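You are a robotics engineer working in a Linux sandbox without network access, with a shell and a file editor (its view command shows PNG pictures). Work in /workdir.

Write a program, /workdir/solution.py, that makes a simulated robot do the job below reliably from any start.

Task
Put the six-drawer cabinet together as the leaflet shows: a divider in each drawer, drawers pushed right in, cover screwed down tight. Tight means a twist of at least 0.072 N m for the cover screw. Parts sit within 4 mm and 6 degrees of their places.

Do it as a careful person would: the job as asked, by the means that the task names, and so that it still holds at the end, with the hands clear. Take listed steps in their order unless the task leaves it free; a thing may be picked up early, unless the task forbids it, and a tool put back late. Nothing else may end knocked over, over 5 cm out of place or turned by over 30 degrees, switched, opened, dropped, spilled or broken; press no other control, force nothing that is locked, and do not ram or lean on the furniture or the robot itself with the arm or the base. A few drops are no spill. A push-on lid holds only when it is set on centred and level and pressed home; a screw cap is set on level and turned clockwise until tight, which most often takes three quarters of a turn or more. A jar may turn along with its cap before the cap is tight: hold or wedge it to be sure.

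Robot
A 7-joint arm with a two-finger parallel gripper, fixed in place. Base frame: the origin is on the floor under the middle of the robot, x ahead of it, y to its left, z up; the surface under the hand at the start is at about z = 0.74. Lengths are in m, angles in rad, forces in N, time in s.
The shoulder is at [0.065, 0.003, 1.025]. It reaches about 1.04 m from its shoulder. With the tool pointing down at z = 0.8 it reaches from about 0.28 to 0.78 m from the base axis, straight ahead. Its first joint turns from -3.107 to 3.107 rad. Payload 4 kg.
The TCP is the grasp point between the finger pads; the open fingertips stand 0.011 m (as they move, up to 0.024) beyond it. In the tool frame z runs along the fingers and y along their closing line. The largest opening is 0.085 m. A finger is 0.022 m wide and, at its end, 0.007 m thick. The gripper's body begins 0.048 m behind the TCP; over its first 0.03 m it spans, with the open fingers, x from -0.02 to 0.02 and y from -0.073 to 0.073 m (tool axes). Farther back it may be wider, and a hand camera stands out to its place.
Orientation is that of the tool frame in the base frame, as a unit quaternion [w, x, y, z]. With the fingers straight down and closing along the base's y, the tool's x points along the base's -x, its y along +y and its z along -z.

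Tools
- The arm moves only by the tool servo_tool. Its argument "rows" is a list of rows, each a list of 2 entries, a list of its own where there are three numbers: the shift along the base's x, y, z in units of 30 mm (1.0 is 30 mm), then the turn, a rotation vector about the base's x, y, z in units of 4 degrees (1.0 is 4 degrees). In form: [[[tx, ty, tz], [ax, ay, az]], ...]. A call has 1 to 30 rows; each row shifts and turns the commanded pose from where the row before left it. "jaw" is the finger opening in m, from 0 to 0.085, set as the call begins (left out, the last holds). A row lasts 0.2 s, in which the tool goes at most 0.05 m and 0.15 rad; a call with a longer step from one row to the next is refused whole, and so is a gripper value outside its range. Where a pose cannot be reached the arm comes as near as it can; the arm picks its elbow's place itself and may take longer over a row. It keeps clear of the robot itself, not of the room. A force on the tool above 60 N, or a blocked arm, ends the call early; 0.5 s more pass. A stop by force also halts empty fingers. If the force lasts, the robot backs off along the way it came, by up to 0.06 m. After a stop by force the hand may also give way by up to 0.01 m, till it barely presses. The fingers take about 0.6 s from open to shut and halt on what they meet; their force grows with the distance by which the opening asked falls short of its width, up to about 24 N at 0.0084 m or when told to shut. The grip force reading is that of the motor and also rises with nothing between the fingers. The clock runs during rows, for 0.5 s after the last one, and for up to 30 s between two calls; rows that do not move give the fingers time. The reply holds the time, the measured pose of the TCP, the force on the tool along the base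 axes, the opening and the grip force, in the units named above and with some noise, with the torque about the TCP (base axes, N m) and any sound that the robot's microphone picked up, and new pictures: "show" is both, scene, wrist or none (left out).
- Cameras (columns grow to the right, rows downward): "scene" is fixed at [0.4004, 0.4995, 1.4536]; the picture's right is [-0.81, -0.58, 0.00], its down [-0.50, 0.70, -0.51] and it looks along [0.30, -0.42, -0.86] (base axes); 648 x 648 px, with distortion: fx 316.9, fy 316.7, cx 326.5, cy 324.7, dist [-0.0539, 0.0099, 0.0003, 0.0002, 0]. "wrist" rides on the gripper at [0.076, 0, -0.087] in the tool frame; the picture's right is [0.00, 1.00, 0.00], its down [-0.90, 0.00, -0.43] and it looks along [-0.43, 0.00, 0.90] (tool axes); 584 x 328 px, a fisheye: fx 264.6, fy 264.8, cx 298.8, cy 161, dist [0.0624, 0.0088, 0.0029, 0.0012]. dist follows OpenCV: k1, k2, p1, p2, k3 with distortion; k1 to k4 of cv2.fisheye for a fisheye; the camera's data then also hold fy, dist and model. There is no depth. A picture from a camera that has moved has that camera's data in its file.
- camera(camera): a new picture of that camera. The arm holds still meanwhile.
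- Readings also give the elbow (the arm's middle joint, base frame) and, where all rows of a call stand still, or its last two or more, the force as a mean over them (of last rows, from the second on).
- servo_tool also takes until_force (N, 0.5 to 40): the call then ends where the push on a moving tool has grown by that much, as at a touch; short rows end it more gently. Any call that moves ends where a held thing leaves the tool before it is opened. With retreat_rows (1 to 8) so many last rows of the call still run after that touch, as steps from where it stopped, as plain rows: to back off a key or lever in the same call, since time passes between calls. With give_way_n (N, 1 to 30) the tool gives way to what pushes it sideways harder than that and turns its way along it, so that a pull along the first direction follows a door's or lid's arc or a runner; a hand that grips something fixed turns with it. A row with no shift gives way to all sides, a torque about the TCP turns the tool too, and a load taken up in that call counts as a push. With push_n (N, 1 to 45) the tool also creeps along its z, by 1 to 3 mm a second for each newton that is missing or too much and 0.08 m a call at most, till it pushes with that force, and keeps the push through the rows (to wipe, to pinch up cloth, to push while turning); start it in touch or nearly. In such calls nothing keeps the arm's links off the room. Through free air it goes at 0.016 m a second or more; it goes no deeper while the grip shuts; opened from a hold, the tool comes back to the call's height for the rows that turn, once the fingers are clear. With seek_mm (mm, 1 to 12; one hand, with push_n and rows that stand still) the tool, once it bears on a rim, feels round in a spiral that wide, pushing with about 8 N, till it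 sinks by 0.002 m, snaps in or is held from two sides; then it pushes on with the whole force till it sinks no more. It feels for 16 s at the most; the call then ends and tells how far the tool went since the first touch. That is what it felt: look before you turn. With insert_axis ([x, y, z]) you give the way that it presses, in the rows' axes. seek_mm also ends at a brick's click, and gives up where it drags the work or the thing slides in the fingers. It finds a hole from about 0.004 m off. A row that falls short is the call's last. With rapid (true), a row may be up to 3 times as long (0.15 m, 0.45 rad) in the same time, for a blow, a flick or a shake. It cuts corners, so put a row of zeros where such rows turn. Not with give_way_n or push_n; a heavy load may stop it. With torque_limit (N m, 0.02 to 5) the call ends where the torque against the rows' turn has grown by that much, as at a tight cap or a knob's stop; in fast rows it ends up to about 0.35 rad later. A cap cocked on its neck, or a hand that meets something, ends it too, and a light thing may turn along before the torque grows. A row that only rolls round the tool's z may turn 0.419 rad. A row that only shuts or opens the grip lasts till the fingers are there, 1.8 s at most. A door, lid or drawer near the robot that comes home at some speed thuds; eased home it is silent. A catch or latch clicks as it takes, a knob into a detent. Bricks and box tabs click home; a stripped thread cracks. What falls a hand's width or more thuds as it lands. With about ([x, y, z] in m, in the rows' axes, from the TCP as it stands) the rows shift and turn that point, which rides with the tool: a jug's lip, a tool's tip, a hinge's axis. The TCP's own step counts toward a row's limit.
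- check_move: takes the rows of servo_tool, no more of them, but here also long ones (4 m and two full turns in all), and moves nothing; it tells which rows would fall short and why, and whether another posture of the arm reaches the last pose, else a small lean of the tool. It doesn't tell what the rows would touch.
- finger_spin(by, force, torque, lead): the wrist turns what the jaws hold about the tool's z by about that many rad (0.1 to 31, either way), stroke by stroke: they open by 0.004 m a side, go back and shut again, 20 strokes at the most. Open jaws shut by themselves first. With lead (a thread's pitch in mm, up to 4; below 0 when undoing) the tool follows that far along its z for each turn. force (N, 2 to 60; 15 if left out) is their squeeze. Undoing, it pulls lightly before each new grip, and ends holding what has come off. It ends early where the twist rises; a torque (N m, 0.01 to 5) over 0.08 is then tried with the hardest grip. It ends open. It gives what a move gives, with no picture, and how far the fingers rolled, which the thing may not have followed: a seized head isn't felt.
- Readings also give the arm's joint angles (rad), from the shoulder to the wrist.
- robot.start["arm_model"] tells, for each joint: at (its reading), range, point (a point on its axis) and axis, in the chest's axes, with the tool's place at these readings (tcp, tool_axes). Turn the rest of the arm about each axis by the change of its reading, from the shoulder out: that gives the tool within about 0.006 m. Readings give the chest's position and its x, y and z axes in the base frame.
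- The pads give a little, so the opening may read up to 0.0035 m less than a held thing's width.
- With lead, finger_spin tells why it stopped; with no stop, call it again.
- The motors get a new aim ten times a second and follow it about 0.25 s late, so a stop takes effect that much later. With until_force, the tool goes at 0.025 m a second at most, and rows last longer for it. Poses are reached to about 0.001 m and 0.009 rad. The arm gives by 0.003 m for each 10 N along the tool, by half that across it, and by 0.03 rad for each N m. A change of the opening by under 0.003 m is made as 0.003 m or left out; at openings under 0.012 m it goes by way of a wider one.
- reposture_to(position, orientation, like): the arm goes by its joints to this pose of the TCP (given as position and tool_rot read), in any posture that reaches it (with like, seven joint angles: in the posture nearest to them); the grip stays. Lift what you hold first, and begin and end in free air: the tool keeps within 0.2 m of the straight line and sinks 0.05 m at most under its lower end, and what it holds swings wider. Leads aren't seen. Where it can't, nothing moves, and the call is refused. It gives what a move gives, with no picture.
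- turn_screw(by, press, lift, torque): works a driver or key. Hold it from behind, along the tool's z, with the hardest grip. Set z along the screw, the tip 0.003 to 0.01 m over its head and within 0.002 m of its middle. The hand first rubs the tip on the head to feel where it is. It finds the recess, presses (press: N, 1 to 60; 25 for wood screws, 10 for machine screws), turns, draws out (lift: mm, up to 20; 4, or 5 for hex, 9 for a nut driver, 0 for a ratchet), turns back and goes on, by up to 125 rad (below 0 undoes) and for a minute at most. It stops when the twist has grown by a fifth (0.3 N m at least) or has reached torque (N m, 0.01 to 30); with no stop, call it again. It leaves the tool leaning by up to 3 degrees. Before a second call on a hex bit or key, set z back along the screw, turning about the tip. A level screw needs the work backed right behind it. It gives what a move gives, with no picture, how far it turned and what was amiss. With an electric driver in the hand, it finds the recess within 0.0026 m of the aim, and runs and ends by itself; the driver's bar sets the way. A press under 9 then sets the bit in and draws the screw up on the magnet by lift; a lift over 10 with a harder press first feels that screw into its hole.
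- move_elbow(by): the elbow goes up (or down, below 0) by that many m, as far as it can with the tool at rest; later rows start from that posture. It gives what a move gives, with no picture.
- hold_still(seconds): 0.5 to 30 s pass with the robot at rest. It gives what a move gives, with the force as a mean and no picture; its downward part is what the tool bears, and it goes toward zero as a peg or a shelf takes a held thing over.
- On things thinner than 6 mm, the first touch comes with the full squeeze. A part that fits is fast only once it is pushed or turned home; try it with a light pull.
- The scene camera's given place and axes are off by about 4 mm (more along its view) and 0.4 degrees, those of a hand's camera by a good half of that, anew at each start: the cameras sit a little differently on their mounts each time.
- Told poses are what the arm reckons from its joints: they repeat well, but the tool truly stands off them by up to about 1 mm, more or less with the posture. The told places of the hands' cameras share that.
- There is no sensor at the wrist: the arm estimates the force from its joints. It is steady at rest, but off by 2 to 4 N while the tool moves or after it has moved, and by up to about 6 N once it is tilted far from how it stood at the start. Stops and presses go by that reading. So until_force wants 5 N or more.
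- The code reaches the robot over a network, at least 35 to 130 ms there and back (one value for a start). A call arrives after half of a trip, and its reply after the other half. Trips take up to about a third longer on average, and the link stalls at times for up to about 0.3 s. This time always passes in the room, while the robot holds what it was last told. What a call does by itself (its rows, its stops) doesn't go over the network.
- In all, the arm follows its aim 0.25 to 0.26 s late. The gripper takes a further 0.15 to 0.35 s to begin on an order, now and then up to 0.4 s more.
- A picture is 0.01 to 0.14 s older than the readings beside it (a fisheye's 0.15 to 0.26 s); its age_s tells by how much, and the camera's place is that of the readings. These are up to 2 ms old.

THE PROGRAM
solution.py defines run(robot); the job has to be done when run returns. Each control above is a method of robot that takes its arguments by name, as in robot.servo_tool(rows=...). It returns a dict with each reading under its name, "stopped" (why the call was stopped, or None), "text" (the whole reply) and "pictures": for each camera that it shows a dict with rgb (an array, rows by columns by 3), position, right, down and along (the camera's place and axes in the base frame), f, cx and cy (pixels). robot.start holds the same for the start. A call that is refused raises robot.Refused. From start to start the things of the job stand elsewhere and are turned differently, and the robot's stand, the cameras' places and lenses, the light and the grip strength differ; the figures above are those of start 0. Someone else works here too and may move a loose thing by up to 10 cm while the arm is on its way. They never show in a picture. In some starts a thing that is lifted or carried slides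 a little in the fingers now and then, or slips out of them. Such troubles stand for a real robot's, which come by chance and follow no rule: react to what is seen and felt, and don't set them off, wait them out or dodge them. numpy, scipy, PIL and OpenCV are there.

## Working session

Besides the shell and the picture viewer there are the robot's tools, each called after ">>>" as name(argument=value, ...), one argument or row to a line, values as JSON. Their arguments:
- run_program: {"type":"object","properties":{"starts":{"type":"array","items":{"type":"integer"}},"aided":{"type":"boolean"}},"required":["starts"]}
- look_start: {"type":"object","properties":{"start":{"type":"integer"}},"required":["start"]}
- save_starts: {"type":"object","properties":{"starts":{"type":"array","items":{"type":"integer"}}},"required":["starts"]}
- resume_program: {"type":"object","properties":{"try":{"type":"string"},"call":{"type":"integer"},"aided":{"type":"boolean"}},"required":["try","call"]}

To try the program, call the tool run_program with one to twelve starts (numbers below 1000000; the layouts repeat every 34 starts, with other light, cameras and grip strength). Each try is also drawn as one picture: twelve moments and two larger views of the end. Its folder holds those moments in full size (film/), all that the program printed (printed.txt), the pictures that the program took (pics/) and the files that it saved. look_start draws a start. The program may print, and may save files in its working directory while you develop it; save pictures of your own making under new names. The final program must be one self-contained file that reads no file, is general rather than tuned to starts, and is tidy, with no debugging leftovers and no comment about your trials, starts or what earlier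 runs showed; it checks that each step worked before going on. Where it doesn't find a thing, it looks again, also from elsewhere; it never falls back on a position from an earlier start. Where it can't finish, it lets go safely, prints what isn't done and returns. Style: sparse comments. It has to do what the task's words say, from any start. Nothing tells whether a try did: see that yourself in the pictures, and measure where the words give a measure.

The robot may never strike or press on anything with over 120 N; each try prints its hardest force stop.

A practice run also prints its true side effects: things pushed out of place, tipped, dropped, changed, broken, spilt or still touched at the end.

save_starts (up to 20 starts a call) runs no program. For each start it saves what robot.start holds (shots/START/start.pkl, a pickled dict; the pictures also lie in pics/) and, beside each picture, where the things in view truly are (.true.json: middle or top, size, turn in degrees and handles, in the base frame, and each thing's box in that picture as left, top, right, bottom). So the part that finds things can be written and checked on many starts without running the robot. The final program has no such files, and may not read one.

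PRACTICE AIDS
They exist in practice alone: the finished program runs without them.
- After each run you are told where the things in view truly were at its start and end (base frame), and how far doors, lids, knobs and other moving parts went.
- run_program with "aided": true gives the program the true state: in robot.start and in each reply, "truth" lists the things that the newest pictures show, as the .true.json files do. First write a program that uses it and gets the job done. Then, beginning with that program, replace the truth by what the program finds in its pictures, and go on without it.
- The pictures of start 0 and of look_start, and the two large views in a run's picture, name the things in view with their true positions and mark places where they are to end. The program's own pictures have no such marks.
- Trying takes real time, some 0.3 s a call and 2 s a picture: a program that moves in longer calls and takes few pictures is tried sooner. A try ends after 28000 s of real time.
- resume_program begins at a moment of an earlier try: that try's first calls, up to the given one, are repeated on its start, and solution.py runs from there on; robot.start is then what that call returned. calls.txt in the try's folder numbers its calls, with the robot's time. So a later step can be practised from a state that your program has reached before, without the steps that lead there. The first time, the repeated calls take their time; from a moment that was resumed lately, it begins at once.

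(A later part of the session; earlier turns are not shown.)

```bash
cd /workdir; cat src/f_cell.py
```

```text
# ---------------------------------------------------------------- looking, taking and putting

class Mishap(Exception):
    """A step did not go as meant."""


class Slid(Mishap):
    """A part is not held as planned, but nothing else is amiss."""


def handful(ways, count, *ranks):
    """The cheapest ways whose grips suit a stance of each rank: so many, no two of one sort, or else all."""
    sorts = {}
    for way in sorted(ways, key=lambda way: way[0]):
        sort = way[1].sort if count else way[1]
        if sort not in sorts and all(any(way[1].suits(stance, 0) for stance in stances) for stances in ranks):
            sorts[sort] = way
    return list(sorts.values())[:count]


class Bench:
    """The arm with its camera, and what is known of the things on the table."""

    def __init__(self, robot):
        self.robot, self.arm = robot, Arm(robot)
        self.mount, self.height = MOUNT, 0.74
        self.tone, self.plan, self.room, self.clutter, self.fixtures = None, None, None, None, None
        self.offsets = itertools.cycle((0, 9, -9))
        self.frame, rack, stand = Part('frame'), Part('rack'), Part('stand')
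        self.kit = [self.frame, Part('cover')] + [Part(colour + ' drawer') for colour in ('blue', 'yellow') for _ in BAYS]
        self.kit += [rack, stand, Part('shelf'), Part('back panel', shift(z=0.005), stand)]
        self.kit += [Part('divider', shift(0, y * MM, 0.005), rack) for y in SLOTS]
        self.parts, self.worked = [], np.zeros((0, 1, 2), np.int32)
        self.held, self.hold, self.grip, self.span, self.origin = None, None, None, None, None

    def named(self, name):
        return [part for part in self.parts if part.name == name]

    def near(self, part):
        return [other for other in self.parts if other is not part and np.linalg.norm(other.centre - part.centre) < 0.3]

    def move(self, *goals, **options):
        arrived = self.arm.move(*goals, **options)
        part = self.held
        if part:
            part.move_to(self.arm.tool @ self.hold)
            if self.arm.width < 0.4 * self.span:
                self.held = None
                self.lose(part, 'has slipped out')
        return arrived

    def lose(self, part, why):
        part.rest_on(None)
        part.fallen = True
        raise Mishap('the %s %s' % (part.name, why))

    def go(self, *goals, **options):
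        if not self.move(*goals, **options):
            why = self.arm.stopped
            self.move(*self.arm.way_back(), pace=0.02)
            raise Mishap('the arm was stopped: %s' % why)

    def look(self, *goals, **options):
        self.go(*goals, rest=2, show='wrist', **options)
        return self.view()

    def view(self):
        return View(self.arm.reply, self.mount)

    def route(self, goal):
        """A way over everything on the table; a held part goes no higher than that needs."""
        if not self.held:
            return self.arm.route(goal, lambda T: self.height + 0.22 - T[2, 3])
        points = np.r_[hand(self.grip.width)[1][::5], apply(self.hold, self.held.shape.points[::5])]
        top = max(apply(part.pose, part.shape.corners)[:, 2].max() for part in self.parts if part is not self.held)

        def rise(T):
            need = max(top, self.height + 0.09) + 0.022 - apply(T, points)[:, 2].min()
            while self.clutter.query(apply(shift(z=max(0, need)) @ T, points), distance_upper_bound=0.02)[0].min() < 1:
                need = max(0, need) + 0.02
            return need

        return self.arm.route(goal, rise)

    def camera_at(self, at, yaw, pitch):
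        R = turn(z=yaw) @ turn(y=pitch * DEG) @ DOWN
        return self.arm.within_reach(pose(at - R[:3, :3] @ MOUNT[:3, 3]) @ R)

    def eye_on(self, point, distance, swing=0, pitch=20, above=-8):
        """A tool pose that shows a point so many degrees above the picture's middle, swung from the easiest side."""
        yaw = np.pi + self.arm.kin.polar(point)[1] + swing * DEG
        along = (turn(z=yaw) @ turn(y=(pitch + above) * DEG) @ DOWN @ MOUNT)[:3, 2]
        T = self.camera_at(point - distance * along, yaw, pitch)
        return T if pitch <= 0 or self.arm.kin.strain(T) < 0.9 else self.eye_on(point, distance, swing, pitch - 5, above)

    def scan(self):
        """Pictures of the whole table from high up, each time from other places."""
        views, offset = [], next(self.offsets)
        for bearing, radius, pitch in [(-35, 0.54, 30), (-10, 0.58, 35), (15, 0.58, 35), (38, 0.6, 37), (60, 0.54, 28),
                                       (65, 0.38, 16), (35, 0.48, 22), (20, 0.36, 15), (0, 0.48, 22), (-25, 0.38, 16)]:
            bearing = (bearing + offset) * DEG
            at = np.r_[self.arm.kin.shoulder[:2] + radius * np.array([np.cos(bearing), np.sin(bearing)]), self.height + 0.4]
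            goal = self.camera_at(at, np.pi + bearing, pitch)
            if not views:
                self.straighten(goal)
            views.append(self.look(goal, jaw=0.085))
        if self.tone is None:
            self.tone = table_tone(views)
        self.plan = Plan(views, self.height, self.tone)

    def straighten(self, goal):
        """Goes to a high pose and brings the elbow up there."""
        if self.arm.tool[2, 3] < self.height + 0.28:
            self.go(*self.route(goal))
        if np.abs(self.arm.joints - self.arm.kin.joints(self.arm.tool))[[0, 2]].max() > 0.5:
            self.arm.reposture(goal)

    def spot(self, shape, T, doubt):
        """Fits a standing shape to the pictures of the plan that show most of it; gives its pose and a score."""
        corners = apply(T, shape.corners)
        views = sorted(self.plan.views, key=lambda view: (-view.shows(corners, self.parts).sum(), gap(view.camera, T)[0]))
        T, share, _ = fit(shape, T, views[:4], doubt, others=self.parts)
        return T, share * min(1, 0.3 + self.plan.bare_round(shape, T))

    def find(self, part):
        """Looks in the plan for a part, with what it bears: first where it was, then wherever its colours show."""
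        kind, shape = part.kind, part.whole()
        size, middle = kind.foot[:2, 1] - kind.foot[:2, 0], kind.foot[:2].mean(1)
        T, score = self.spot(shape, part.pose, slack(5, 5, 0, rz=3)) if part.pose[2, 3] else (None, 0)
        if score < 0.42:
            for place in self.plan.oblongs({rider.kind.colour for rider in part.family()}, kind.levels, size, 6):
                if any(other.shape.covers(apply(inv(other.pose), place[None, :3, 3]))[0] for other in self.parts):
                    continue
                for along, half in itertools.product((0, -0.022, 0.022), [np.eye(4)] + [ABOUT] * (kind.shape is RACK)):
                    if score < 0.52 or half is ABOUT and not along:
                        guess = place @ half @ shift(*np.eye(2)[size.argmax()] * along - middle)
                        T, score = max((T, score), self.spot(shape, guess, slack(14, 14, 0, rz=8)), key=lambda r: r[1])
                if score > 0.52:
                    break
            if score > 0.3 and kind.shape in (FRAME, DRAWER) and facing(shape, T, self.plan.views, self.parts) < 0:
                T = T @ ABOUT
        if score > 0.33:
            # A long part looks much the same one bay or slot along.
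            step = np.eye(2)[size.argmax()] * (0.057 if kind.shape is SHELF else 0.034)
            beside = [self.spot(shape, T @ shift(*way * step), slack(*3 + 250 * step, 0, rz=2)) for way in (-1, 1)]
            T, score = max([(T, score)] + [(place, merit - 0.04) for place, merit in beside], key=lambda r: r[1])
            part.move_to(T)
            self.parts += part.family()
        return score

    def examine(self, part, spot, far_views=()):
        """Looks closely for a part that may lie anyhow near a spot; tells whether it is there."""
        self.parts = [other for other in self.parts if other not in part.family()]
        views = self.eyes_on(spot, 0.13 + np.linalg.norm(part.shape.high - part.shape.low) * 0.8, 4)
        T, merit = locate(part, views, list(far_views), spot, self.plan, self.parts)
        if merit < 0.5:
            return False
        centre = pose(apply(T, part.shape.centre))
        level = nudge(T, np.r_[0, 0, 0, np.cross(T[:3, :3] @ np.round(T[2, :3]), UP)], centre)
        level = shift(z=self.height - apply(level, part.shape.corners)[:, 2].min()) @ level
        part.fallen = True
        if np.abs(T[2, :3]).max() > 0.98 and np.abs(apply(level - T, part.shape.corners)).max() < 2 * MM:
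            T = fit(part.shape, level, views, slack(1.5, 1.5, 0, rz=2), centre, self.parts)[0]
            part.fallen = bool(part.kind.holder) or T[2, 2] < 0.9
        for holder in self.named(part.kind.holder):
            along = apply(inv(holder.pose), centre[:3, 3])[0]
            for seat in (holder.pose @ shift(along) @ seat for seat in SEATS[holder.name]):
                if abs(along) < 0.02 and part.shape.apart(seat, T) < 0.004:
                    T, part.fallen = seat, False
                    part.rest_on(holder)
        part.move_to(T)
        self.parts += part.family()
        return True

    def hunt(self, part):
        self.parts = [other for other in self.parts if other not in part.family()]
        self.clutter = self.plan.clutter(self.parts)
        spots = list(self.plan.strays(part, self.parts, self.fixtures or cKDTree([UP]), self.workplace(0.14))[:3])
        if part.fallen:
            spots.insert(1, np.r_[part.centre[:2], self.height + 0.03])
        return any(self.examine(part, spot, self.plan.views) for spot in spots)

    def workplace(self, margin):
        """The cells within the margin of the area where parts have stood."""
        for part in self.parts:
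            corners = (apply(part.pose, part.shape.corners)[:, :2] - GRID[0, 0]) / CELL
            self.worked = cv2.convexHull(np.concatenate([self.worked, np.int32(corners[:, None, ::-1])]))
        if not len(self.worked):
            raise Mishap('no part is to be seen')
        outside = cv2.fillConvexPoly(np.ones(GRID.shape[:2], np.uint8), self.worked, 0)
        return cv2.distanceTransform(outside, cv2.DIST_L2, 5) < margin / CELL

    def survey(self):
        """Locates all parts anew, and calibrates the camera on them whenever the frame has a new place."""
        self.scan()
        fallen = [part for part in self.kit if part.fallen]
        standing = [part for part in self.kit if not part.base and not part.fallen]
        self.parts = [part for part in self.parts if part.root() not in fallen]
        fallen = [part for part in fallen if self.hunt(part)]
        before, self.parts = self.frame.pose, [part for root in fallen for part in root.family()]
        for part in standing:
            self.find(part)
        if self.frame in self.parts and gap(before, self.frame.pose)[0] > 0.01:
            close = [self.look(*self.route(self.eye_on(self.frame.centre, 0.27, swing, pitch)))
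                     for swing, pitch in ((-110, 10), (-40, 25), (40, 25), (110, 10))]
            self.mount, self.height = calibrate(self.plan.views + close, self.parts, self.mount, self.height)
            for part in self.parts:
                if part.shape in (FRAME, DRAWER) and part in standing:
                    views = close if part is self.frame else close + self.plan.views
                    if facing(part.whole(), part.pose, views, self.near(part)) < 0:
                        part.move_to(part.pose @ ABOUT)
            self.plan = Plan(self.plan.views, self.height, self.tone)
            for part in standing:
                if part not in self.parts:
                    self.find(part)
        self.room = ndimage.binary_dilation(self.plan.top, iterations=10) & self.workplace(0.25) | self.workplace(0.1)
        self.room |= np.linalg.norm(GRID - self.arm.kin.shoulder[:2], axis=2) < 0.4
        for part in standing:
            if part not in self.parts and part.kind.grips:
                self.hunt(part)
        self.clutter = self.plan.clutter(self.parts)
        self.fixtures = self.fixtures or self.clutter

    def clash(self, T, width, part=None):
        """How much the hand at this pose would run into parts other than this one, or into space not seen to be free."""
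        points = apply(T, hand(width)[1])
        hits, close = sum((contacts(other.shape, inv(other.pose) @ T, width, (-0.8 * MM, 2.5 * MM)) for other in self.parts
                           if other is not part and np.linalg.norm(other.centre - T[:3, 3]) < 0.4), np.zeros(2))
        hits += np.sum((points[:, 2] < self.height - MM) | ~self.room[cells_under(points)])
        unknown = np.sum(self.clutter.query(points, distance_upper_bound=0.012)[0] < 1)
        return (3 * (hits > 0) + 0.05 * hits + 0.5 * (close > 0) + min(0.02 * close, 0.5)
                + 0.7 * (unknown > 0) + 0.02 * unknown)

    def strain(self, T):
        return max(self.arm.kin.strain(T), self.arm.kin.strain(shift(z=0.06) @ T))

    def roll(self, T):
        return abs(self.arm.kin.joints(T)[6])

    def eyes_on(self, point, distance, count=2):
        """Clear pictures of a point from different sides, as near as there is room."""
        options, chosen = [], []
        for far, swing, pitch in itertools.product((0, 0.04, 0.08, 0.13), range(-135, 136, 45), (-35, -12, 10)):
            T = self.eye_on(point, distance + far, swing, pitch, 9)
            eye = apply(T, self.mount[:3, 3])
            hidden = any(hides(part.shape.boxes, apply(inv(part.pose), eye), apply(inv(part.pose), [point + 0.005 * UP]))[0]
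                         for part in self.parts if part.shape is not SCREW)
            clash = self.clash(shift(z=-0.015) @ T, 0.05)
            cost = 10 * far + 2 * self.arm.kin.strain(T) ** 2 + 2 * hidden + 2 * clash
            right, down, ahead = apply(inv(T @ self.mount), point)
            framed = abs(right) < 0.8 * ahead and abs(down + 0.1 * ahead) < 0.35 * ahead
            if framed and self.arm.kin.strain(T) < 1 and clash < 3:
                options.append((cost + abs(pitch) / 80, unit(eye - point), T))
        if not options:
            raise Mishap('there is no room to look closely')
        while len(chosen) < count:
            chosen.append(min(options, key=lambda option: option[0]
                              - 3 * min([np.linalg.norm(option[1] - other[1]) for other in chosen], default=0)))
        tour = sorted((option[2] for option in chosen), key=self.arm.kin.winding)
        return [self.look(*self.route(T), jaw=0.05) for T in tour]

    def ways_to(self, part, seats):
        """The grips that can bring a part to one of its seats, as (cost, grip, seat)."""
        ways = []
        for grip in part.kind.grips:
            costs = []
            for seat in seats:
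                end = seat @ grip.pose
                if part.shape is SCREW:
                    extra = self.clash(end, grip.opening, part)
                else:
                    # From over a side wall the camera would not see into the cabinet.
                    extra = 0.5 * (abs(apply(inv(self.frame.pose) @ end, MOUNT[:3, 3])[0]) > 0.1)
< truncated lines 276-432 >
...     self.move(shift(z=-depth - 0.008) @ self.arm.aim, pace=0.003, until_force=7)
            if proud() > 0.0025:
                self.move(rest=3, push_n=8, seek_mm=2.5, insert_axis=[0, 0, -1])
            if proud() < 0.7 * depth:
                return
        raise Mishap('the %s does not go into its holder' % self.held.name)

    def put_back(self):
        """Returns a plate to its holder, where it settles level."""
        part, (holder, seat), self.origin = self.held, self.origin, None
        self.slot_in(holder, seat)
        self.release(holder)
        part.move_to(holder.pose @ seat)
        self.back_off()

    def lay_down(self):
        """Lowers whatever the hand holds on to bare table, however it is held."""
        part, goal = self.held, self.arm.aim
        for _, place in self.places(part, len(part.kind.stances) - 1):
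            T = pose((apply(place, part.shape.centre) - part.centre) * [1, 1, 0]) @ self.arm.aim
            T = shift(z=self.height + MM - apply(T, hand(self.grip.width)[1])[:, 2].min()) @ T
            if self.strain(T) + self.clash(T, self.grip.opening, part) < 0.8:
                goal = T
                self.go(*self.route(goal)[:-1])
                break
        self.move(goal, pace=0.005, until_force=6)
        self.release(None)
        part.fallen = True
        self.back_off()

    def tool_for(self, place):
        return place @ inv(self.hold)

    def insert(self, base, seat, depth):
        """Lowers the held part to a seat (a pose on the base) that it enters from so high up."""
        def over(rise, x=0.0, y=0.0):
            return self.tool_for(base.pose @ shift(x, y, rise) @ seat)

        def proud():
            return (apply(part.pose, foot) - apply(base.pose @ seat, foot))[:, 2].max()

        part = self.held
        foot = part.shape.corners[np.argsort(apply(seat, part.shape.corners)[:, 2])[:4]]
        clear = max(depth + 0.035, self.height + 0.104 - (base.pose @ seat)[2, 3] if base.root() is self.frame else 0)
        for attempt, (x, y) in enumerate(np.array([(0, 0), (0, 0), (0, 0.7), (1, 0), (-1, 0), (0, -0.7)]) * MM):
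            if part.shape is COVER:
                # The cover hides the frame unless it is turned across it.
                across = min((over(clear) @ turn(z=side * np.pi / 2) for side in (-1, 1)), key=self.roll)
                view = self.look(*([] if attempt else self.route(across)), across)
            else:
                view = self.look(*([] if attempt else self.route(over(clear))), over(clear))
            self.measure_held(view)
            self.measure(base, view, slack(5, 5, 0.5, rz=3))
            view = self.look(over(clear), over(depth + 0.005), pace=0.01, until_force=8)
            self.measure_held(view, part.shape is PANEL)
            if part.shape is not COVER:
                self.measure(base, view, slack(2, 2, 0.5, rz=1.5))
            self.go(over(depth + 0.0025, x, y))
            self.arm.settle(over(depth + 0.0025, x, y), apply(self.hold, foot), 0.55 * MM)
            self.move(shift(z=-min(0.0085, depth + 0.004)) @ self.arm.aim, pace=0.002, until_force=6)
            self.measure_held(self.look(), part.shape is PANEL)
            if proud() < depth - 0.0025:
                # Once in, the panel keeps to the lips behind it, clear of the partitions.
                self.move(over(0.0005, x, y + 0.001 * (part.shape is PANEL)), pace=0.004, until_force=7)
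                self.measure_held(self.look(), False)
                # A plate may have slid down in the fingers unseen; this deep, it can only stand on the floor.
                if proud() < (0.38 * depth if part.kind.holder else 0.003):
                    return
            self.go(shift(z=max(0, over(depth + 0.005)[2, 3] - self.arm.aim[2, 3])) @ self.arm.aim, pace=0.008)
        raise Mishap('the %s does not go in' % part.name)

    def set_down(self, place):
        self.measure_held(self.look(*self.route(self.tool_for(shift(z=0.05) @ place))))
        self.go(self.tool_for(shift(z=0.01) @ place), pace=0.005, until_force=8)
        self.move(self.tool_for(shift(z=-0.0005) @ place), pace=0.002, until_force=6)
        part = self.held
        self.release(None)
        part.move_to(place)

    def holder_for(self, part, rank):
        return next(iter(self.named(part.kind.holder)), None) if rank + 1 < len(part.kind.stances) else None

    def free(self, part, shadow=0.012):
        """The cells of the workplace that nothing takes up but this part, which hides the table so far round it."""
        free = np.all([self.plan.share(['table'], [z]) > 0.5 for z in (0.003, 0.009)], 0)
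        free |= footprint(part.shape, part.pose, shadow)
        for other in self.parts:
            if other not in part.family():
                free &= ~footprint(other.shape, other.pose, 0.004)
        return free & (self.workplace(0.02) & self.plan.top
                       | self.workplace(0.15) & ndimage.binary_erosion(self.plan.top, iterations=10))

    def places(self, part, rank):
        """Free places for a part in the stances of this rank, each after its distance, the nearest first."""
        holder, stances, found = self.holder_for(part, rank), part.kind.stances[rank], []
        if holder:
            slots = [seat[1, 3] for seat in SEATS[holder.name]
                     if all(gap(holder.pose @ seat, other.pose)[0] > 0.015 for other in holder.load)]
            return [(0, holder.pose @ shift(0, y, TOPS[holder.name]) @ half @ stance)
                    for y in slots for half in (np.eye(4), ABOUT) for stance in stances]
        free = self.free(part)
        xy = np.stack(np.meshgrid(*[np.arange(-36, 37) * CELL] * 2, indexing='ij'), -1)
        step = {FRAME: 2, SHELF: 3, COVER: 3}.get(part.shape, 5)
        for stance, swing in itertools.product(stances, np.arange(-12, 12) * 15 * DEG):
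            half = np.abs(apply(stance, part.shape.corners)[:, :2]).max(0) + 0.018 * (part.shape is SCREW)
            yaw = yaw_of(part.pose @ inv(stance)) + swing
            out = (np.abs(xy @ turn(z=yaw)[:2, :2]) - half).max(2)
            fits, snug = (cv2.filter2D(np.float32(~free), -1, np.float32(out < m))[::step, ::step] for m in (0.004, 0.012))
            turned = flat(0, 0, self.height, yaw) @ stance
            found += [(np.linalg.norm(at - part.centre[:2]) + 0.05 * abs(swing) + 0.15 * tight, shift(*at) @ turned)
                      for at, tight in zip(GRID[::step, ::step][fits < 0.5], snug[fits < 0.5] > 0.5)]
        return sorted(found, key=lambda place: place[0])

    def onward(self, part, rank):
        """The ways from the stances of this rank to those of a better one."""
        ends = [place for lower in range(rank) for _, place in self.places(part, lower)[:100]]
        ways = handful([(grip.cost, grip, None) for grip in pinches(part.kind)], None if part.kind.holder else 60,
                       part.kind.stances[rank], sum(part.kind.stances[:rank], []))
        strains = [min([self.strain(end @ grip.pose) for end in ends if grip.suits(end, self.height)], default=9)
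                   for _, grip, _ in ways]
        return handful([(way[0] + strain, way[1], None) for way, strain in zip(ways, strains) if strain <= 1], 60)

    def fetch(self, part, effort):
        """Moves a part to the best stance that one grip can give it, at a place from where going on takes little effort."""
        starts = [self.choose(part, part.pose, [(grip.cost, grip, None)]) for grip in pinches(part.kind)]
        starts = [(cost + 0.3 * part.tries.count(grip.sort), grip, None) for cost, grip, _ in starts if cost < 3]
        for rank, stances in enumerate(part.kind.stances[:None if part.fallen else 1]):
            usable, best = handful(starts, None if self.holder_for(part, rank) else 8, stances), (9, None, None)
            ways = self.onward(part, rank) if rank and usable else None
            for far, place in self.places(part, rank)[:4000] if usable else ():
                if 3 * far + usable[0][0] + 0.3 + 0.5 * bool(rank) > best[0]:
                    break
                cost, grip, _ = self.choose(part, place, [way for way in usable if way[0] + 3 * far + 0.3 < best[0]])
                if cost < 4 and cost + 3 * far < best[0]:
                    cost += 3 * far + (self.choose(part, place, ways)[0] if rank else effort(place))
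                    best = min(best, (cost, grip, place), key=lambda option: option[0])
            if best[1]:
                part.tries.append(best[1].sort)
                return self.transfer(part, rank, *best[1:])
        if part.kind.grips and not part.base and apply(part.pose, part.shape.corners)[:, 2].min() < self.height + 0.008:
            ways = [(grip.cost, grip, None) for grip in pinches(part.kind)]
            if starts or not self.slide(lambda: self.choose(part, part.pose, ways)[0]):
                self.drag(part)
        self.lose(part, 'cannot be taken')

    def roomy(self, place, spare):
        """Whether the arm reaches all over the frame at this place."""
        points = apply(place, np.array([(-94, 0, 160), (94, 0, 160), (-57, -54, 145), (57, -54, 145),
                                        (-22, 52, 175), (22, 52, 175)]) * MM)
        kin = self.arm.kin
        return all(kin.spare(tool_pose(p, 0)) > spare and kin.polar(p)[0] > 0.24 + spare for p in points)

    def slide(self, effort):
        """Draws the cabinet along the table by its cover's handle to where little effort is left; tells whether it did."""
        frame, home, options = self.frame, self.frame.pose, []
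        cover = next((part for part in frame.load if part.shape is COVER), None)
        free = self.free(frame, 0.05)
        free[cells_under(self.clutter.data)] = False
        free |= footprint(FRAME, home, 0.008)
        for far, angle in itertools.product((0.06, 0.1, 0.14), np.arange(16) * np.pi / 8) if cover else ():
            step = far * np.array([np.cos(angle), np.sin(angle), 0])
            if self.roomy(pose(step) @ home, 0.012) and all(free[footprint(FRAME, pose(t * step) @ home, 0.008)].all()
                                                            for t in np.linspace(0.2, 1, 5)):
                frame.move_to(pose(step) @ home)
                options.append((effort() + 3 * far, step))
                frame.move_to(home)
        cost, step = min(options, key=lambda option: option[0], default=(np.inf, None))
        if cost > 3:
            return False
        ways = [(grip.cost + self.strain(pose(step) @ cover.pose @ grip.pose), grip, None) for grip in cover.kind.grips]
        cost, grip, _ = self.choose(cover, cover.pose, ways)
        if cost > 3:
            return False
        view = self.look(*self.route(self.arm.within_reach(cover.pose @ grip.pose @ shift(z=-0.055))), jaw=grip.opening)
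        self.measure(frame, view, slack(5, 5, 0.5, rz=3))
        self.go(cover.pose @ grip.pose @ shift(z=-0.03), cover.pose @ grip.pose, pace=0.005, until_force=8)
        start = self.arm.open(0)['position']
        if abs(self.arm.width - grip.width) < 0.004:
            self.move(pose(step) @ self.arm.aim, pace=0.004, rest=1, until_force=25)
            frame.move_to(pose((self.arm.tool[:3, 3] - start) * [1, 1, 0]) @ frame.pose)
        self.arm.open(grip.opening)
        self.measure(frame, self.back_off(), slack(7, 7, 0.5, rz=3))
        return True

    def drag(self, part):
        """Puts the shut fingers on a part that no grip suits and draws it toward open table."""
        def hindrance(step):
            points = np.concatenate([apply(part.pose, part.shape.skin[::3]) + t * step for t in (0.3, 0.6, 1)])
            hits = sum(inside(other.shape.boxes, apply(inv(other.pose), points), -MM) for other in self.near(part))
            hits = np.mean(hits + (self.clutter.query(points, distance_upper_bound=0.008)[0] < 1))
            end = part.centre + step
            return 20 * hits - 10 * room[cells_under(end[None])][0] + 10 * max(0.08, abs(self.arm.kin.polar(end)[0] - 0.5))

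        room = cv2.distanceTransform(np.uint8(self.free(part)), cv2.DIST_L2, 5) * CELL
        steps = [0.06 * np.array([np.cos(angle), np.sin(angle), 0]) for angle in np.arange(16) * np.pi / 8]
        steps = sorted(((hindrance(step) + 0.3 * part.tries.count(i), i, step) for i, step in enumerate(steps)),
                       key=lambda way: way[0])
        bearing, options = self.arm.kin.polar(part.centre)[1], []
        for at in apply(part.pose, np.r_[[part.shape.centre], part.shape.boxes.mean(2)]):
            column = np.r_[at[:2], self.height] + np.arange(0, 0.2, MM)[:, None] * UP
            top = column[inside(part.shape.boxes, apply(inv(part.pose), column), 0.004)][-1] - 0.004 * UP
            for (cost, i, step), swing, lean in itertools.product(steps[:3], range(-90, 91, 45), (0, 20, 40)):
                T = flat(*top, bearing) @ turn(y=-lean * DEG) @ turn(z=np.pi + swing * DEG) @ DOWN @ shift(z=-fingertip(0))
                clash = max(self.clash(shift(*offset) @ T, 0, part) for offset in (0.03 * UP, 0.002 * UP, 0.002 * UP + step))
                if clash < 3 and self.strain(T) < 1:
                    lever = np.linalg.norm((at - part.centre)[:2])
                    options.append((cost + clash + self.strain(T) + lean / 80 + 20 * lever, i, step, T))
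        if options:
            _, i, step, T = min(options, key=lambda option: option[0])
            part.tries.append(i)
            self.go(*self.route(shift(z=0.03) @ T), jaw=0)
            self.move(shift(z=-0.004) @ T, pace=0.003, until_force=6)
            self.move(shift(*step) @ self.arm.aim, pace=0.003, push_n=8, insert_axis=[0, 0, -1])
            self.move(self.arm.within_reach(shift(z=0.04) @ self.arm.tool), pace=0.01)
            part.move_to(shift(*step) @ part.pose)

    def transfer(self, part, rank, grip, place):
        holder = self.holder_for(part, rank)
        self.take(part, grip)
        if holder:
            seat = inv(holder.pose) @ place
            self.slot_in(holder, seat)
            self.release(None if rank else holder)
        else:
            self.set_down(place)
        part.fallen = bool(rank)
        view = self.back_off(jaw=grip.opening)
        if rank:
            if not self.examine(part, part.centre):
                self.lose(part, 'is not where it was put')
        elif holder:
            part.move_to(holder.pose @ shift(0, apply(seat, part.shape.centre)[1], 0.005))
        else:
            self.measure(part, view, slack(4, 4, 0.5, rz=3))

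    def tidy(self, part):
        """Brings a fallen part back to its proper stance."""
        ways = [(grip.cost, grip, None) for grip in part.kind.grips]
        for _ in range(5):
            if part.fallen:
                self.fetch(part, lambda place: 0 if part.kind.holder else self.choose(part, place, ways)[0])
        if part.fallen:
            raise Mishap('the %s cannot be set upright' % part.name)
```

```bash
cd /workdir; cat src/c_parts.py src/b_arm.py
```

```text
# ---------------------------------------------------------------- the parts (mm, origin at the middle of the foot)

BAYS = (-0.057, 0.0, 0.057)
DRAWER_HOME = -0.0003
SLIGHT = range(-20, 21, 10)
SLOTS = [(i - 2.5) * 34 for i in range(6)]
LANDS = [-102.6] + [y + side for y in SLOTS for side in (-2.2, 2.2)] + [102.6]

FRAME = Shape([[-100, 100, -57.8, 57.8, 4, 15.6]]
              + mirrored([[87.9, 100, -57.8, 57.8, 15.6, 88], [84.25, 87.9, -54.5, 48.5, 15.6, 49.8],
                          [27.2, 29.9, -53.75, 48.3, 15.6, 49.8]])
              + mirrored([[84.25, 87.9, 54.5, 57.8, 15.6, 88]], 'xy'),
              rings=[(x, 0, 88, 2.67) for x in (-94, 94)], hidden=mirrored([[92, 96, 38, 42, 88, 92]], 'xy'))
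COVER = Shape([[-100, 100, -58, 58, 2, 7]], rings=[(x, y, 7, 2.65) for x in (-94, 94) for y in (-40, 0, 40)],
              hidden=[[-52, 52, -6, 6, 7, 44], [-80, 80, -45, 45, 0, 2]])
SHELF = Shape([[-87, 87, -51, 51, 0, 3.5]] + mirrored([[27.2, 29.9, -51, 51, 3.5, 36.8], [84.4, 87, -51, 51, 3.5, 36.8]]))
PANEL = Shape([[-87, 87, -1.8, 1.8, 0, 71]], step=5)
STAND = Shape([[-70, 70, -19.8, 19.8, 0, 5]] + mirrored([[-70, 70, 2.2, 19.8, 5, 20]], 'y'))
DRAWER = Shape([[-26, 26, -50, 50, 0, 3.3], [-11, 11, -63, -50, 4, 13.5]] + mirrored([[23.4, 26, -50, 50, 3.3, 32]])
               + mirrored([[-23.4, 23.4, 47.4, 50, 3.3, 32]], 'y'), hidden=mirrored([[20.5, 23.4, 2, 4.5, 3.3, 30]], 'xy'))
DIVIDER = Shape([[-22.5, 22.5, -1.5, 1.5, 0, 27]], step=3)
RACK = Shape([[-29.8, 29.8, -102.6, 102.6, 0, 5], [-29.8, 29.8, 102.6, 145, 0, 12.9]]
             + [[-29.8, 29.8, a, b, 5, 13.6] for a, b in zip(LANDS[::2], LANDS[1::2])])
SCREW = Turned([(2.1, 0, 13.5), (4.15, 13.5, 17.5)])
HEAD = Turned([(4.15, 0, 0)])
PADS = Lines([[(-10.9, 42.6, -22), (-10.9, 42.6, 5)], [(-6, 42.6, 11), (6, 42.6, 11)], [(11, 45.5, 7.3), (11, 48, 7.3)],
              [(11, 44.1, -22), (11, 44.1, 5)], [(11, 49.2, -22), (11, 49.2, 5)], [(11, 45.5, -26.4), (11, 48, -26.4)]])


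def fingertip(width):
    """How far the fingertips stand beyond the TCP."""
    return 0.0242 - 0.05715 * (1 - np.sqrt(1 - (width / 0.1143 - 0.087) ** 2))


def finger_boxes(width):
    half, tip = width * 500, fingertip(width) / MM
    boxes = mirrored([[-11.5, 11.5, half - 0.5, half + 8, tip - 38, tip + 0.5],
                      [-14, 14, half + 2, half + 17, tip - 48, tip - 22],
                      [-20, 20, 0.6 * half, half + 30, -48, tip - 42]], 'y') + [[-22, 22, -73, 73, -80, -48]]
    return np.array(boxes).reshape(-1, 3, 2) * MM


@functools.cache
def hand(width):
    """Boxes round the fingers, the gripper's body, the camera and the wrist, and points all over them."""
    rear = np.array([[-42, 42, -48, 48, -170, -85], [42, 102, -40, 40, -170, -78], [-56, -42, -20, 20, -140, -80],
                     [-42, 42, -42, 42, -350, -190]])
    boxes = np.concatenate([finger_boxes(width), rear.reshape(-1, 3, 2) * MM])
    spots = [[np.linspace(a, b, 2 + int((b - a) / (0.007 - 0.12 * min(0, box[2, 1])))) for a, b in box] for box in boxes]
    return boxes, np.concatenate([list(itertools.product(*axes)) for axes in spots])


def contacts(shape, T, width, margins):
    """For each margin, how many points of a shape and of the hand, at pose T in its frame, are that near the other."""
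    boxes, points = hand(width)
    points = apply(T, points)
    points = points[inside(np.c_[shape.low, shape.high][None], points, 0.015)]
    edges = apply(inv(T), shape.skin) if len(points) else points
    return np.array([inside(shape.boxes, points, margin).sum() + inside(boxes, edges, margin).sum() for margin in margins])


class Grip:
    """A pinch: the fingertips' pose in a part's frame, the thickness there, and what speaks against it."""

    def __init__(self, tip, width, cost, sort=None):
        self.width, self.opening, self.cost, self.sort = width, min(width + 0.015, 0.085), cost, sort
        self.pose = tip @ shift(z=-fingertip(width))

    def suits(self, place, floor):
        """Whether the hand comes from above and clears the floor when the part has this pose."""
        T = place @ self.pose
        return T[2, 2] < -0.4 and (hand(self.width)[1] @ T[2, :3]).min() + T[2, 3] > floor - 0.7 * MM


def grips(at, yaws, thick, leans=(0,), cost=0.0):
    """Pinches from above with the fingertips at a point (mm), leaning about the closing line."""
    return [Grip(flat(*np.array(at) * MM, yaw * DEG) @ turn(y=lean * DEG) @ DOWN, thick * MM, cost + abs(lean) / 25)
            for yaw in yaws for lean in leans]


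def off_middle(z, thick, offset):
    """Pinches on a long part, moved toward one end so that the camera has that end in sight."""
    return [grips((side * offset(lean), 0, z), [90 + side * 90], thick, [lean])[0] for side in (-1, 1) for lean in SLIGHT]


def screw_pinches():
    """Grips on a lying screw, across it or aslant. A leaning pad's edge has to pass under the middle of what it meets."""
    head, tip = apply(LYING, [(0, 0, 0.0155), (0, 0, 0)])
    found = []
    for heading, lean, inset in itertools.product(range(0, 360, 15), (0, 8, 15, 22, 30, 38), np.array([3, 5, 8, 11]) * MM):
        frame, slope = flat(*head[:2], 0.0003, heading * DEG), np.tan(lean * DEG)
        along, aside, _ = apply(inv(frame), tip)
        if inset * slope < 0.0024 and (abs(aside) < MM or (inset + along) * slope < 0.0012):
            pad = inv(LYING) @ frame @ shift(-inset, 0.4 * aside) @ turn(y=-lean * DEG) @ shift(0.011) @ DOWN
            cost = lean / 80 + 15 * abs(aside) + 0.001 / inset
            found += [Grip(pad @ turn(z=back * np.pi), 0.0085 + 0.6 * abs(aside), cost, (heading, back)) for back in (0, 1)]
    return found


@functools.cache
def pinches(kind):
    """Grips from all round across each of a kind's bars: deep, shallow, or with the tips flush with a far face."""
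    if kind.shape is SCREW:
        return screw_pinches()
    found = []
    for bar, (axis, box) in enumerate(kind.bars):
        box = np.reshape(box, (3, 2)) * MM
        across, *plane = np.roll(np.eye(3), -'xyz'.index(axis), 0)
        half, plane = np.ptp(box, axis=1) / 2, np.array(plane)
        face = np.array(list(itertools.product(np.arange(-29, 30, 2) / 30, repeat=2))) @ (plane * half)
        for angle in range(0, 360, 15):
            z = np.array([np.cos(angle * DEG), np.sin(angle * DEG)]) @ plane
            x = np.cross(across, z)
            for side in np.linspace(-1, 1, 11) * max((face @ x).max(), 0.018):
                strip = face[np.abs(face @ x - side) < 0.0105] @ z
                if not len(strip):
                    continue
                flush = [(abs(n) @ half - 0.0003 - side * (n @ x) - 0.011 * abs(n @ x)) / (n @ z)
                         for n in np.r_[plane, -plane] if n @ z > 0.3]
                for depth in {round(min(d, strip.min() + 0.016), 4) for d in flush + [1, strip.min() + 0.007]}:
                    area = np.sum(strip < depth) * np.prod(plane @ half) / (15 * MM) ** 2
                    tip = pose(box.mean(1) + side * x + depth * z, np.c_[x, across, z])
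                    lever = np.linalg.norm(plane @ (tip[:3, 3] - kind.shape.centre))
                    for back in (0, 1) if area > 3 else ():
                        cost = 1.2 / np.sqrt(area) + kind.heft * lever
                        found.append(Grip(tip @ turn(z=back * np.pi), 2 * half @ across, cost, (bar, angle, back)))
    return [grip for grip in found
            if not any(contacts(kind.shape, grip.pose, width, [0]) for width in (grip.opening, grip.width + 0.0015))]


def resting(shape, *turns, sunk=0.0):
    """The shape after each of these turns (degrees about x and y), on the level z = 0 with its centre over the origin."""
    turns = [turn(x * DEG, y * DEG) for x, y in turns]
    return [shift(*-apply(R, shape.centre)[:2], -apply(R, shape.corners)[:, 2].min() - sunk) @ R for R in turns]


class Kind:
    """What a part looks like from above, how it is held to fit it, where else it can be pinched, and how it can rest.

    The stances come in ranks, the proper one first; those that are sunk stand in a slot of the holder.
    """

    def __init__(self, shape, colour, levels=(), holds=(), bars=(), stances=None, even=True, holder=None, heft=6):
        self.shape, self.colour, self.levels, self.grips, self.bars = shape, colour, levels, holds, bars
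        self.even, self.holder, self.heft = even, holder, heft
        self.foot = shape.boxes[0] if shape is DRAWER else np.c_[shape.low, shape.high]
        self.stances = stances or [[np.eye(4)]]


def drawer_kind(colour):
    bars = [('x', [-26, 26, -50, 50, 0, 32]), ('z', [-26, 26, -50, 50, 0, 32]), ('x', [-11, 11, -63, -50, 4, 13.5])]
    bars += [('x', wall) for wall in mirrored([[23.4, 26, -50, 50, 0, 32]])]
    bars += [('y', wall) for wall in mirrored([[-26, 26, 47.4, 50, 0, 32]], 'y')]
    return Kind(DRAWER, colour, (0.003, 0.028), grips((0, -48.7, 18), (0, 180), 2.6), bars,
                [[np.eye(4)], resting(DRAWER, (0, 90), (0, -90), (-90, 0)), resting(DRAWER, (180, 0))], even=False)


LYING = shift(-0.0087, 0, 0.0021) @ turn(y=81 * DEG)
KINDS = {
    'frame': Kind(FRAME, 'teal', (0.015, 0.045), bars=[('x', [-29.9, 29.9, -40, 40, 15.6, 49.8])], even=False, heft=40),
    'cover': Kind(COVER, 'teal', (0.005,), off_middle(26, 12, lambda lean: 8 - 0.4 * lean),
                  [('y', [-50, 50, -6, 6, 20, 44]), ('z', [-100, 100, -58, 58, 2, 7])], heft=15),
    'blue drawer': drawer_kind('blue'),
    'yellow drawer': drawer_kind('yellow'),
    'rack': Kind(RACK, 'wood', (0.003, 0.015), even=False),
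    'stand': Kind(STAND, 'wood', (0.003, 0.015)),
    'shelf': Kind(SHELF, 'grey', (0.003, 0.015), grips((0, 0, 15), (90, 270), 59.8, SLIGHT[:-1]),
                  [('x', [a, b, -51, 51, 0, 36.8])
                   for a, b in ((-29.9, 29.9), (27.2, 29.9), (-29.9, -27.2), (84.4, 87), (-87, -84.4))],
                  [[np.eye(4)], resting(SHELF, (90, 0), (-90, 0)), resting(SHELF, (180, 0))], heft=12),
    'back panel': Kind(PANEL, 'wood', (), off_middle(48, 3.6, lambda lean: max(0, 22 + 2.1 * lean)),
                       [(axis, [-87, 87, -1.8, 1.8, 0, 71]) for axis in 'yz'],
                       [resting(PANEL, (0, 0), (180, 0), sunk=0.014), resting(PANEL, (0, 90), (0, -90), sunk=0.014),
                        resting(PANEL, (90, 0), (-90, 0))], holder='stand', heft=12),
    'divider': Kind(DIVIDER, 'grey', (), grips((0, 0, 13), (0, 180), 3),
                    [(axis, [-22.5, 22.5, -1.5, 1.5, 0, 27]) for axis in 'xyz'],
                    [resting(DIVIDER, (0, 0), (180, 0), sunk=0.0055), resting(DIVIDER, (90, 0), (-90, 0))], holder='rack'),
    # A lying screw is taken by its head between the pads' corners, which leaves its tip free.
    'screw': Kind(SCREW, 'grey', (), grips((0, 0, 12.5), range(0, 360, 30), 8.5) + grips((-6.7, 0, 10.6), [0], 8.5, [-18])
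                  + grips((0, 0, 12.5), range(0, 360, 45), 8.5, (-15, 15), 0.7), stances=[[LYING]]),
}
SEATS = {'stand': [shift(z=0.005)], 'rack': [shift(0, y * MM, 0.005) for y in SLOTS]}
TOPS = {'stand': 0.02, 'rack': 0.0136, 'cover': 0.007}


class Part:
    def __init__(self, name, place=np.eye(4), base=None):
        self.name, self.kind, self.shape, self.pose = name, KINDS[name], KINDS[name].shape, place
        self.base, self.load = None, []
        self.fallen, self.misses, self.tries = False, 0, []
        self.rest_on(base)

    def move_to(self, place):
        for part in self.load:
            part.move_to(place @ inv(self.pose) @ part.pose)
        self.pose = place

    def rest_on(self, base):
        if self.base:
            self.base.load.remove(self)
        self.base = base
        if base:
            base.load.append(self)

    def root(self):
        return self.base.root() if self.base else self

    def family(self):
        return [self] + [part for rider in self.load for part in rider.family()]

    def whole(self):
        shape = self.shape
        for part in self.family()[1:]:
            if part.shape is not SCREW:
                shape = shape.bearing(part.shape, inv(self.pose) @ part.pose)
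        return shape

    @property
    def fitted(self):
        return self.base is not None and self.base.name not in SEATS

    @property
    def centre(self):
        return apply(self.pose, self.shape.centre)


# ---------------------------------------------------------------- the arm

class Kinematics:
    def __init__(self, start):
        model, chest = start['arm_model'], np.array(start['chest axes'], float).T
        self.range = np.array(model['range'])
        self.points = np.array(model['point']) @ chest.T + start['chest position']
        self.axes = unit(np.array(model['axis']) @ chest.T)
        self.tool = pose(chest @ model['tcp'] + start['chest position'], chest @ np.array(model['tool_axes']).T)
        self.shoulder = np.r_[self.points[0, :2], self.points[1, 2]]
        self.hand = np.linalg.norm(self.tool[:3, 3] - self.points[5])
        self.span = np.linalg.norm(self.points[[3, 5]] - [self.shoulder, self.points[3]], axis=1).sum()

    def polar(self, p):
        d = p[:2] - self.shoulder[:2]
        return np.hypot(*d), np.arctan2(d[1], d[0])

    def spare(self, T):
        """How much farther the arm could stretch at this pose."""
        return self.span - np.linalg.norm(T[:3, 3] - self.hand * T[:3, 2] - self.shoulder)

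    def joints(self, T):
        """Joint angles for a pose, with the elbow up."""
        wrist = T[:3, 3] - self.hand * T[:3, 2]
        radius, bearing = self.polar(wrist)
        upper = np.linalg.norm(self.points[3] - self.shoulder)
        fore = self.span - upper
        d = min(np.linalg.norm(wrist - self.shoulder), self.span - 1e-4)
        elbow = np.arccos(np.clip((d * d - upper ** 2 - fore ** 2) / (2 * upper * fore), -1, 1))
        lift = np.arctan2(radius, wrist[2] - self.shoulder[2])
        lift -= np.arctan2(fore * np.sin(elbow), upper + fore * np.cos(elbow))
        R = inv(turn(z=bearing) @ turn(y=lift + elbow)) @ T @ turn(z=np.pi)
        return np.array([bearing, lift, 0, elbow, -np.arctan2(R[1, 2], R[0, 2]),
                         np.arccos(np.clip(R[2, 2], -1, 1)), -np.arctan2(R[2, 1], -R[2, 0])])

    def winding(self, T):
        """How far the tool is turned about its own axis, counted on beyond a half turn."""
        q = self.joints(T)
        back = np.pi * np.round(q[4] / np.pi) * (q[5] < 0.5)
        return q[0] + (q[4] - back) * np.cos(q[5]) + wrap(q[6] + back)

    def strain(self, T):
        """Grows from zero as a pose nears the arm's limits; over 1 it is hardly within reach."""
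        q = self.joints(T)
        margin = np.minimum(q - self.range[:, 0], self.range[:, 1] - q)
        return max(0, 1 - (self.spare(T) - 0.008) / 0.03, 1 - margin[[1, 3, 5]].min() / 0.25, 1.1 - margin[6] / 0.6,
                   1.5 - q[5] / 0.35, (abs(q[4]) - 1.4) / 0.6)


def lean_and_yaw(T):
    """A tool's orientation as a yaw from DOWN and a lean that follows it."""
    axis = np.cross(-UP, T[:3, 2])
    lean = unit(axis) * np.arctan2(np.linalg.norm(axis), -T[2, 2])
    return lean, yaw_of(turn(*-lean) @ T @ DOWN)


def tool_pose(at, yaw, lean=(0, 0, 0)):
    return pose(at) @ turn(*lean) @ turn(z=yaw) @ DOWN


class Arm:
    def __init__(self, robot):
        self.robot, self.kin, self.path = robot, Kinematics(robot.start), []
        self.note(robot.start)

    def note(self, reply, aim=None, free=False):
        """Takes in a reply. Rows go on from the commanded pose, which the measured one scatters about."""
        w, x, y, z = reply['tool_rot']
        self.tool = pose(reply['position'], Rotation.from_quat([x, y, z, w]).as_matrix())
        if aim is None or reply['stopped'] or gap(aim, self.tool)[0] > 6 * MM or gap(aim, self.tool)[1] > 3 * DEG:
            self.aim, self.readings = self.tool, 1
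        elif not free:
            self.aim = aim
        else:
            self.readings = min(self.readings + 1, 6)
            self.aim = nudge(aim, step_to(aim, self.tool) / self.readings, aim)
        self.joints, self.force = np.array(reply['joint angles']), np.array(reply['force'])
        self.width, self.stopped, self.reply = reply['width'], reply['stopped'], reply
        return reply

    def between(self, A, B, pace, spin):
        """Poses on the way from A to B; the wrist turns the way that its last joint allows."""
        (lean_a, yaw_a), (lean_b, yaw_b) = lean_and_yaw(A), lean_and_yaw(B)
        sweep = wrap(yaw_b - yaw_a)
        if abs(sweep) > 0.3:
            needed = self.kin.winding(B) - self.kin.winding(A)
            if gap(A, self.aim)[1] < DEG:
                needed -= 2 * np.pi * np.round((self.joints[6] - self.kin.joints(A)[6]) / (2 * np.pi))
            sweep = needed + wrap(sweep - needed)
        count = int(max(np.linalg.norm(B[:3, 3] - A[:3, 3]) / pace,
                        np.hypot(sweep, np.linalg.norm(lean_b - lean_a)) / spin)) + 1
        return [tool_pose(A[:3, 3] + t * (B[:3, 3] - A[:3, 3]), yaw_a + t * sweep, lean_a + t * (lean_b - lean_a))
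                for t in np.arange(1, count + 1) / count]

    def move(self, *goals, pace=0.04, spin=0.11, rest=0, show='none', **options):
        """Goes through the poses in straight lines; False if the arm was stopped on the way."""
        path = [self.aim]
        for goal in goals:
            path += self.between(path[-1], goal, pace, spin)
        self.path = path = path + path[-1:] * rest
        rows = [[((B[:3, 3] - A[:3, 3]) / 0.03).tolist(), (rotvec(B @ inv(A)) / (4 * DEG)).tolist()]
                for A, B in zip(path, path[1:])]
        for i in range(0, len(rows), 30):
            reply = self.robot.servo_tool(rows=rows[i:i + 30], show=show if i + 30 >= len(rows) else 'none', **options)
            end = path[min(i + 30, len(rows))]
            self.note(reply, end, bool(goals) and 'until_force' not in options)
            if not self.stopped and (gap(end, self.tool)[0] > 8 * MM or gap(end, self.tool)[1] > 4 * DEG):
                self.stopped = 'it fell short'
            if self.stopped:
                return False
        return True

    def way_back(self):
        """The last few poses that the tool has passed, the latest first."""
        passed = np.argmin([np.dot(gap(T, self.tool), (1, 0.2)) for T in self.path])
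        return self.path[max(0, passed - 4):passed][::-1]

    def settle(self, goal, points, tolerance):
        """The joints move in small jumps: eases the pose on till points that ride with the tool stand near their aims."""
        for _ in range(10):
            if np.linalg.norm((apply(goal, points) - apply(self.tool, points))[:, :2], axis=1).max() < tolerance:
                break
            self.move(nudge(self.aim, 0.3 * step_to(self.tool, goal), self.aim))

    def reposture(self, T):
        x, y, z, w = Rotation.from_matrix(T[:3, :3]).as_quat().tolist()
        self.note(self.robot.reposture_to(position=T[:3, 3].tolist(), orientation=[w, x, y, z],
                                          like=self.kin.joints(T).tolist()))

    def open(self, width, show='none'):
        return self.note(self.robot.servo_tool(rows=[[[0, 0, 0], [0, 0, 0]]], jaw=float(width), show=show), self.aim)

    def within_reach(self, T):
        """The pose, drawn toward the shoulder as far as the arm needs."""
        while self.kin.polar(T[:3, 3])[0] > 0.2 and (self.kin.spare(T) < 0.012
                                                     or self.kin.joints(T)[5] > self.kin.range[5, 1] - 0.08):
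            T = pose(0.004 * unit((self.kin.shoulder - T[:3, 3]) * [1, 1, 0])) @ T
        return T

    def route(self, goal, rise):
        """Poses that lead up, round the shoulder and over to the goal; rise tells how far a pose is too low."""
        def raised(T):
            return self.within_reach(shift(z=max(0, rise(T))) @ T)

        above = [raised(self.aim), raised(goal)]
        (radius_a, bearing_a), (radius_b, bearing_b) = (self.kin.polar(T[:3, 3]) for T in above)
        steps = self.between(*above, 0.03, 0.1)
        for i, T in enumerate(steps[:-1], 1):
            t = i / len(steps)
            radius = radius_a + t * (radius_b - radius_a)
            radius -= max(0, radius - 0.55) * min(1, abs(bearing_b - bearing_a) / 0.6) * np.sin(np.pi * t)
            bearing = bearing_a + t * (bearing_b - bearing_a)
            T[:2, 3] = self.kin.shoulder[:2] + radius * np.array([np.cos(bearing), np.sin(bearing)])
        return above[:1] + [raised(T) for T in steps] + [goal]
```

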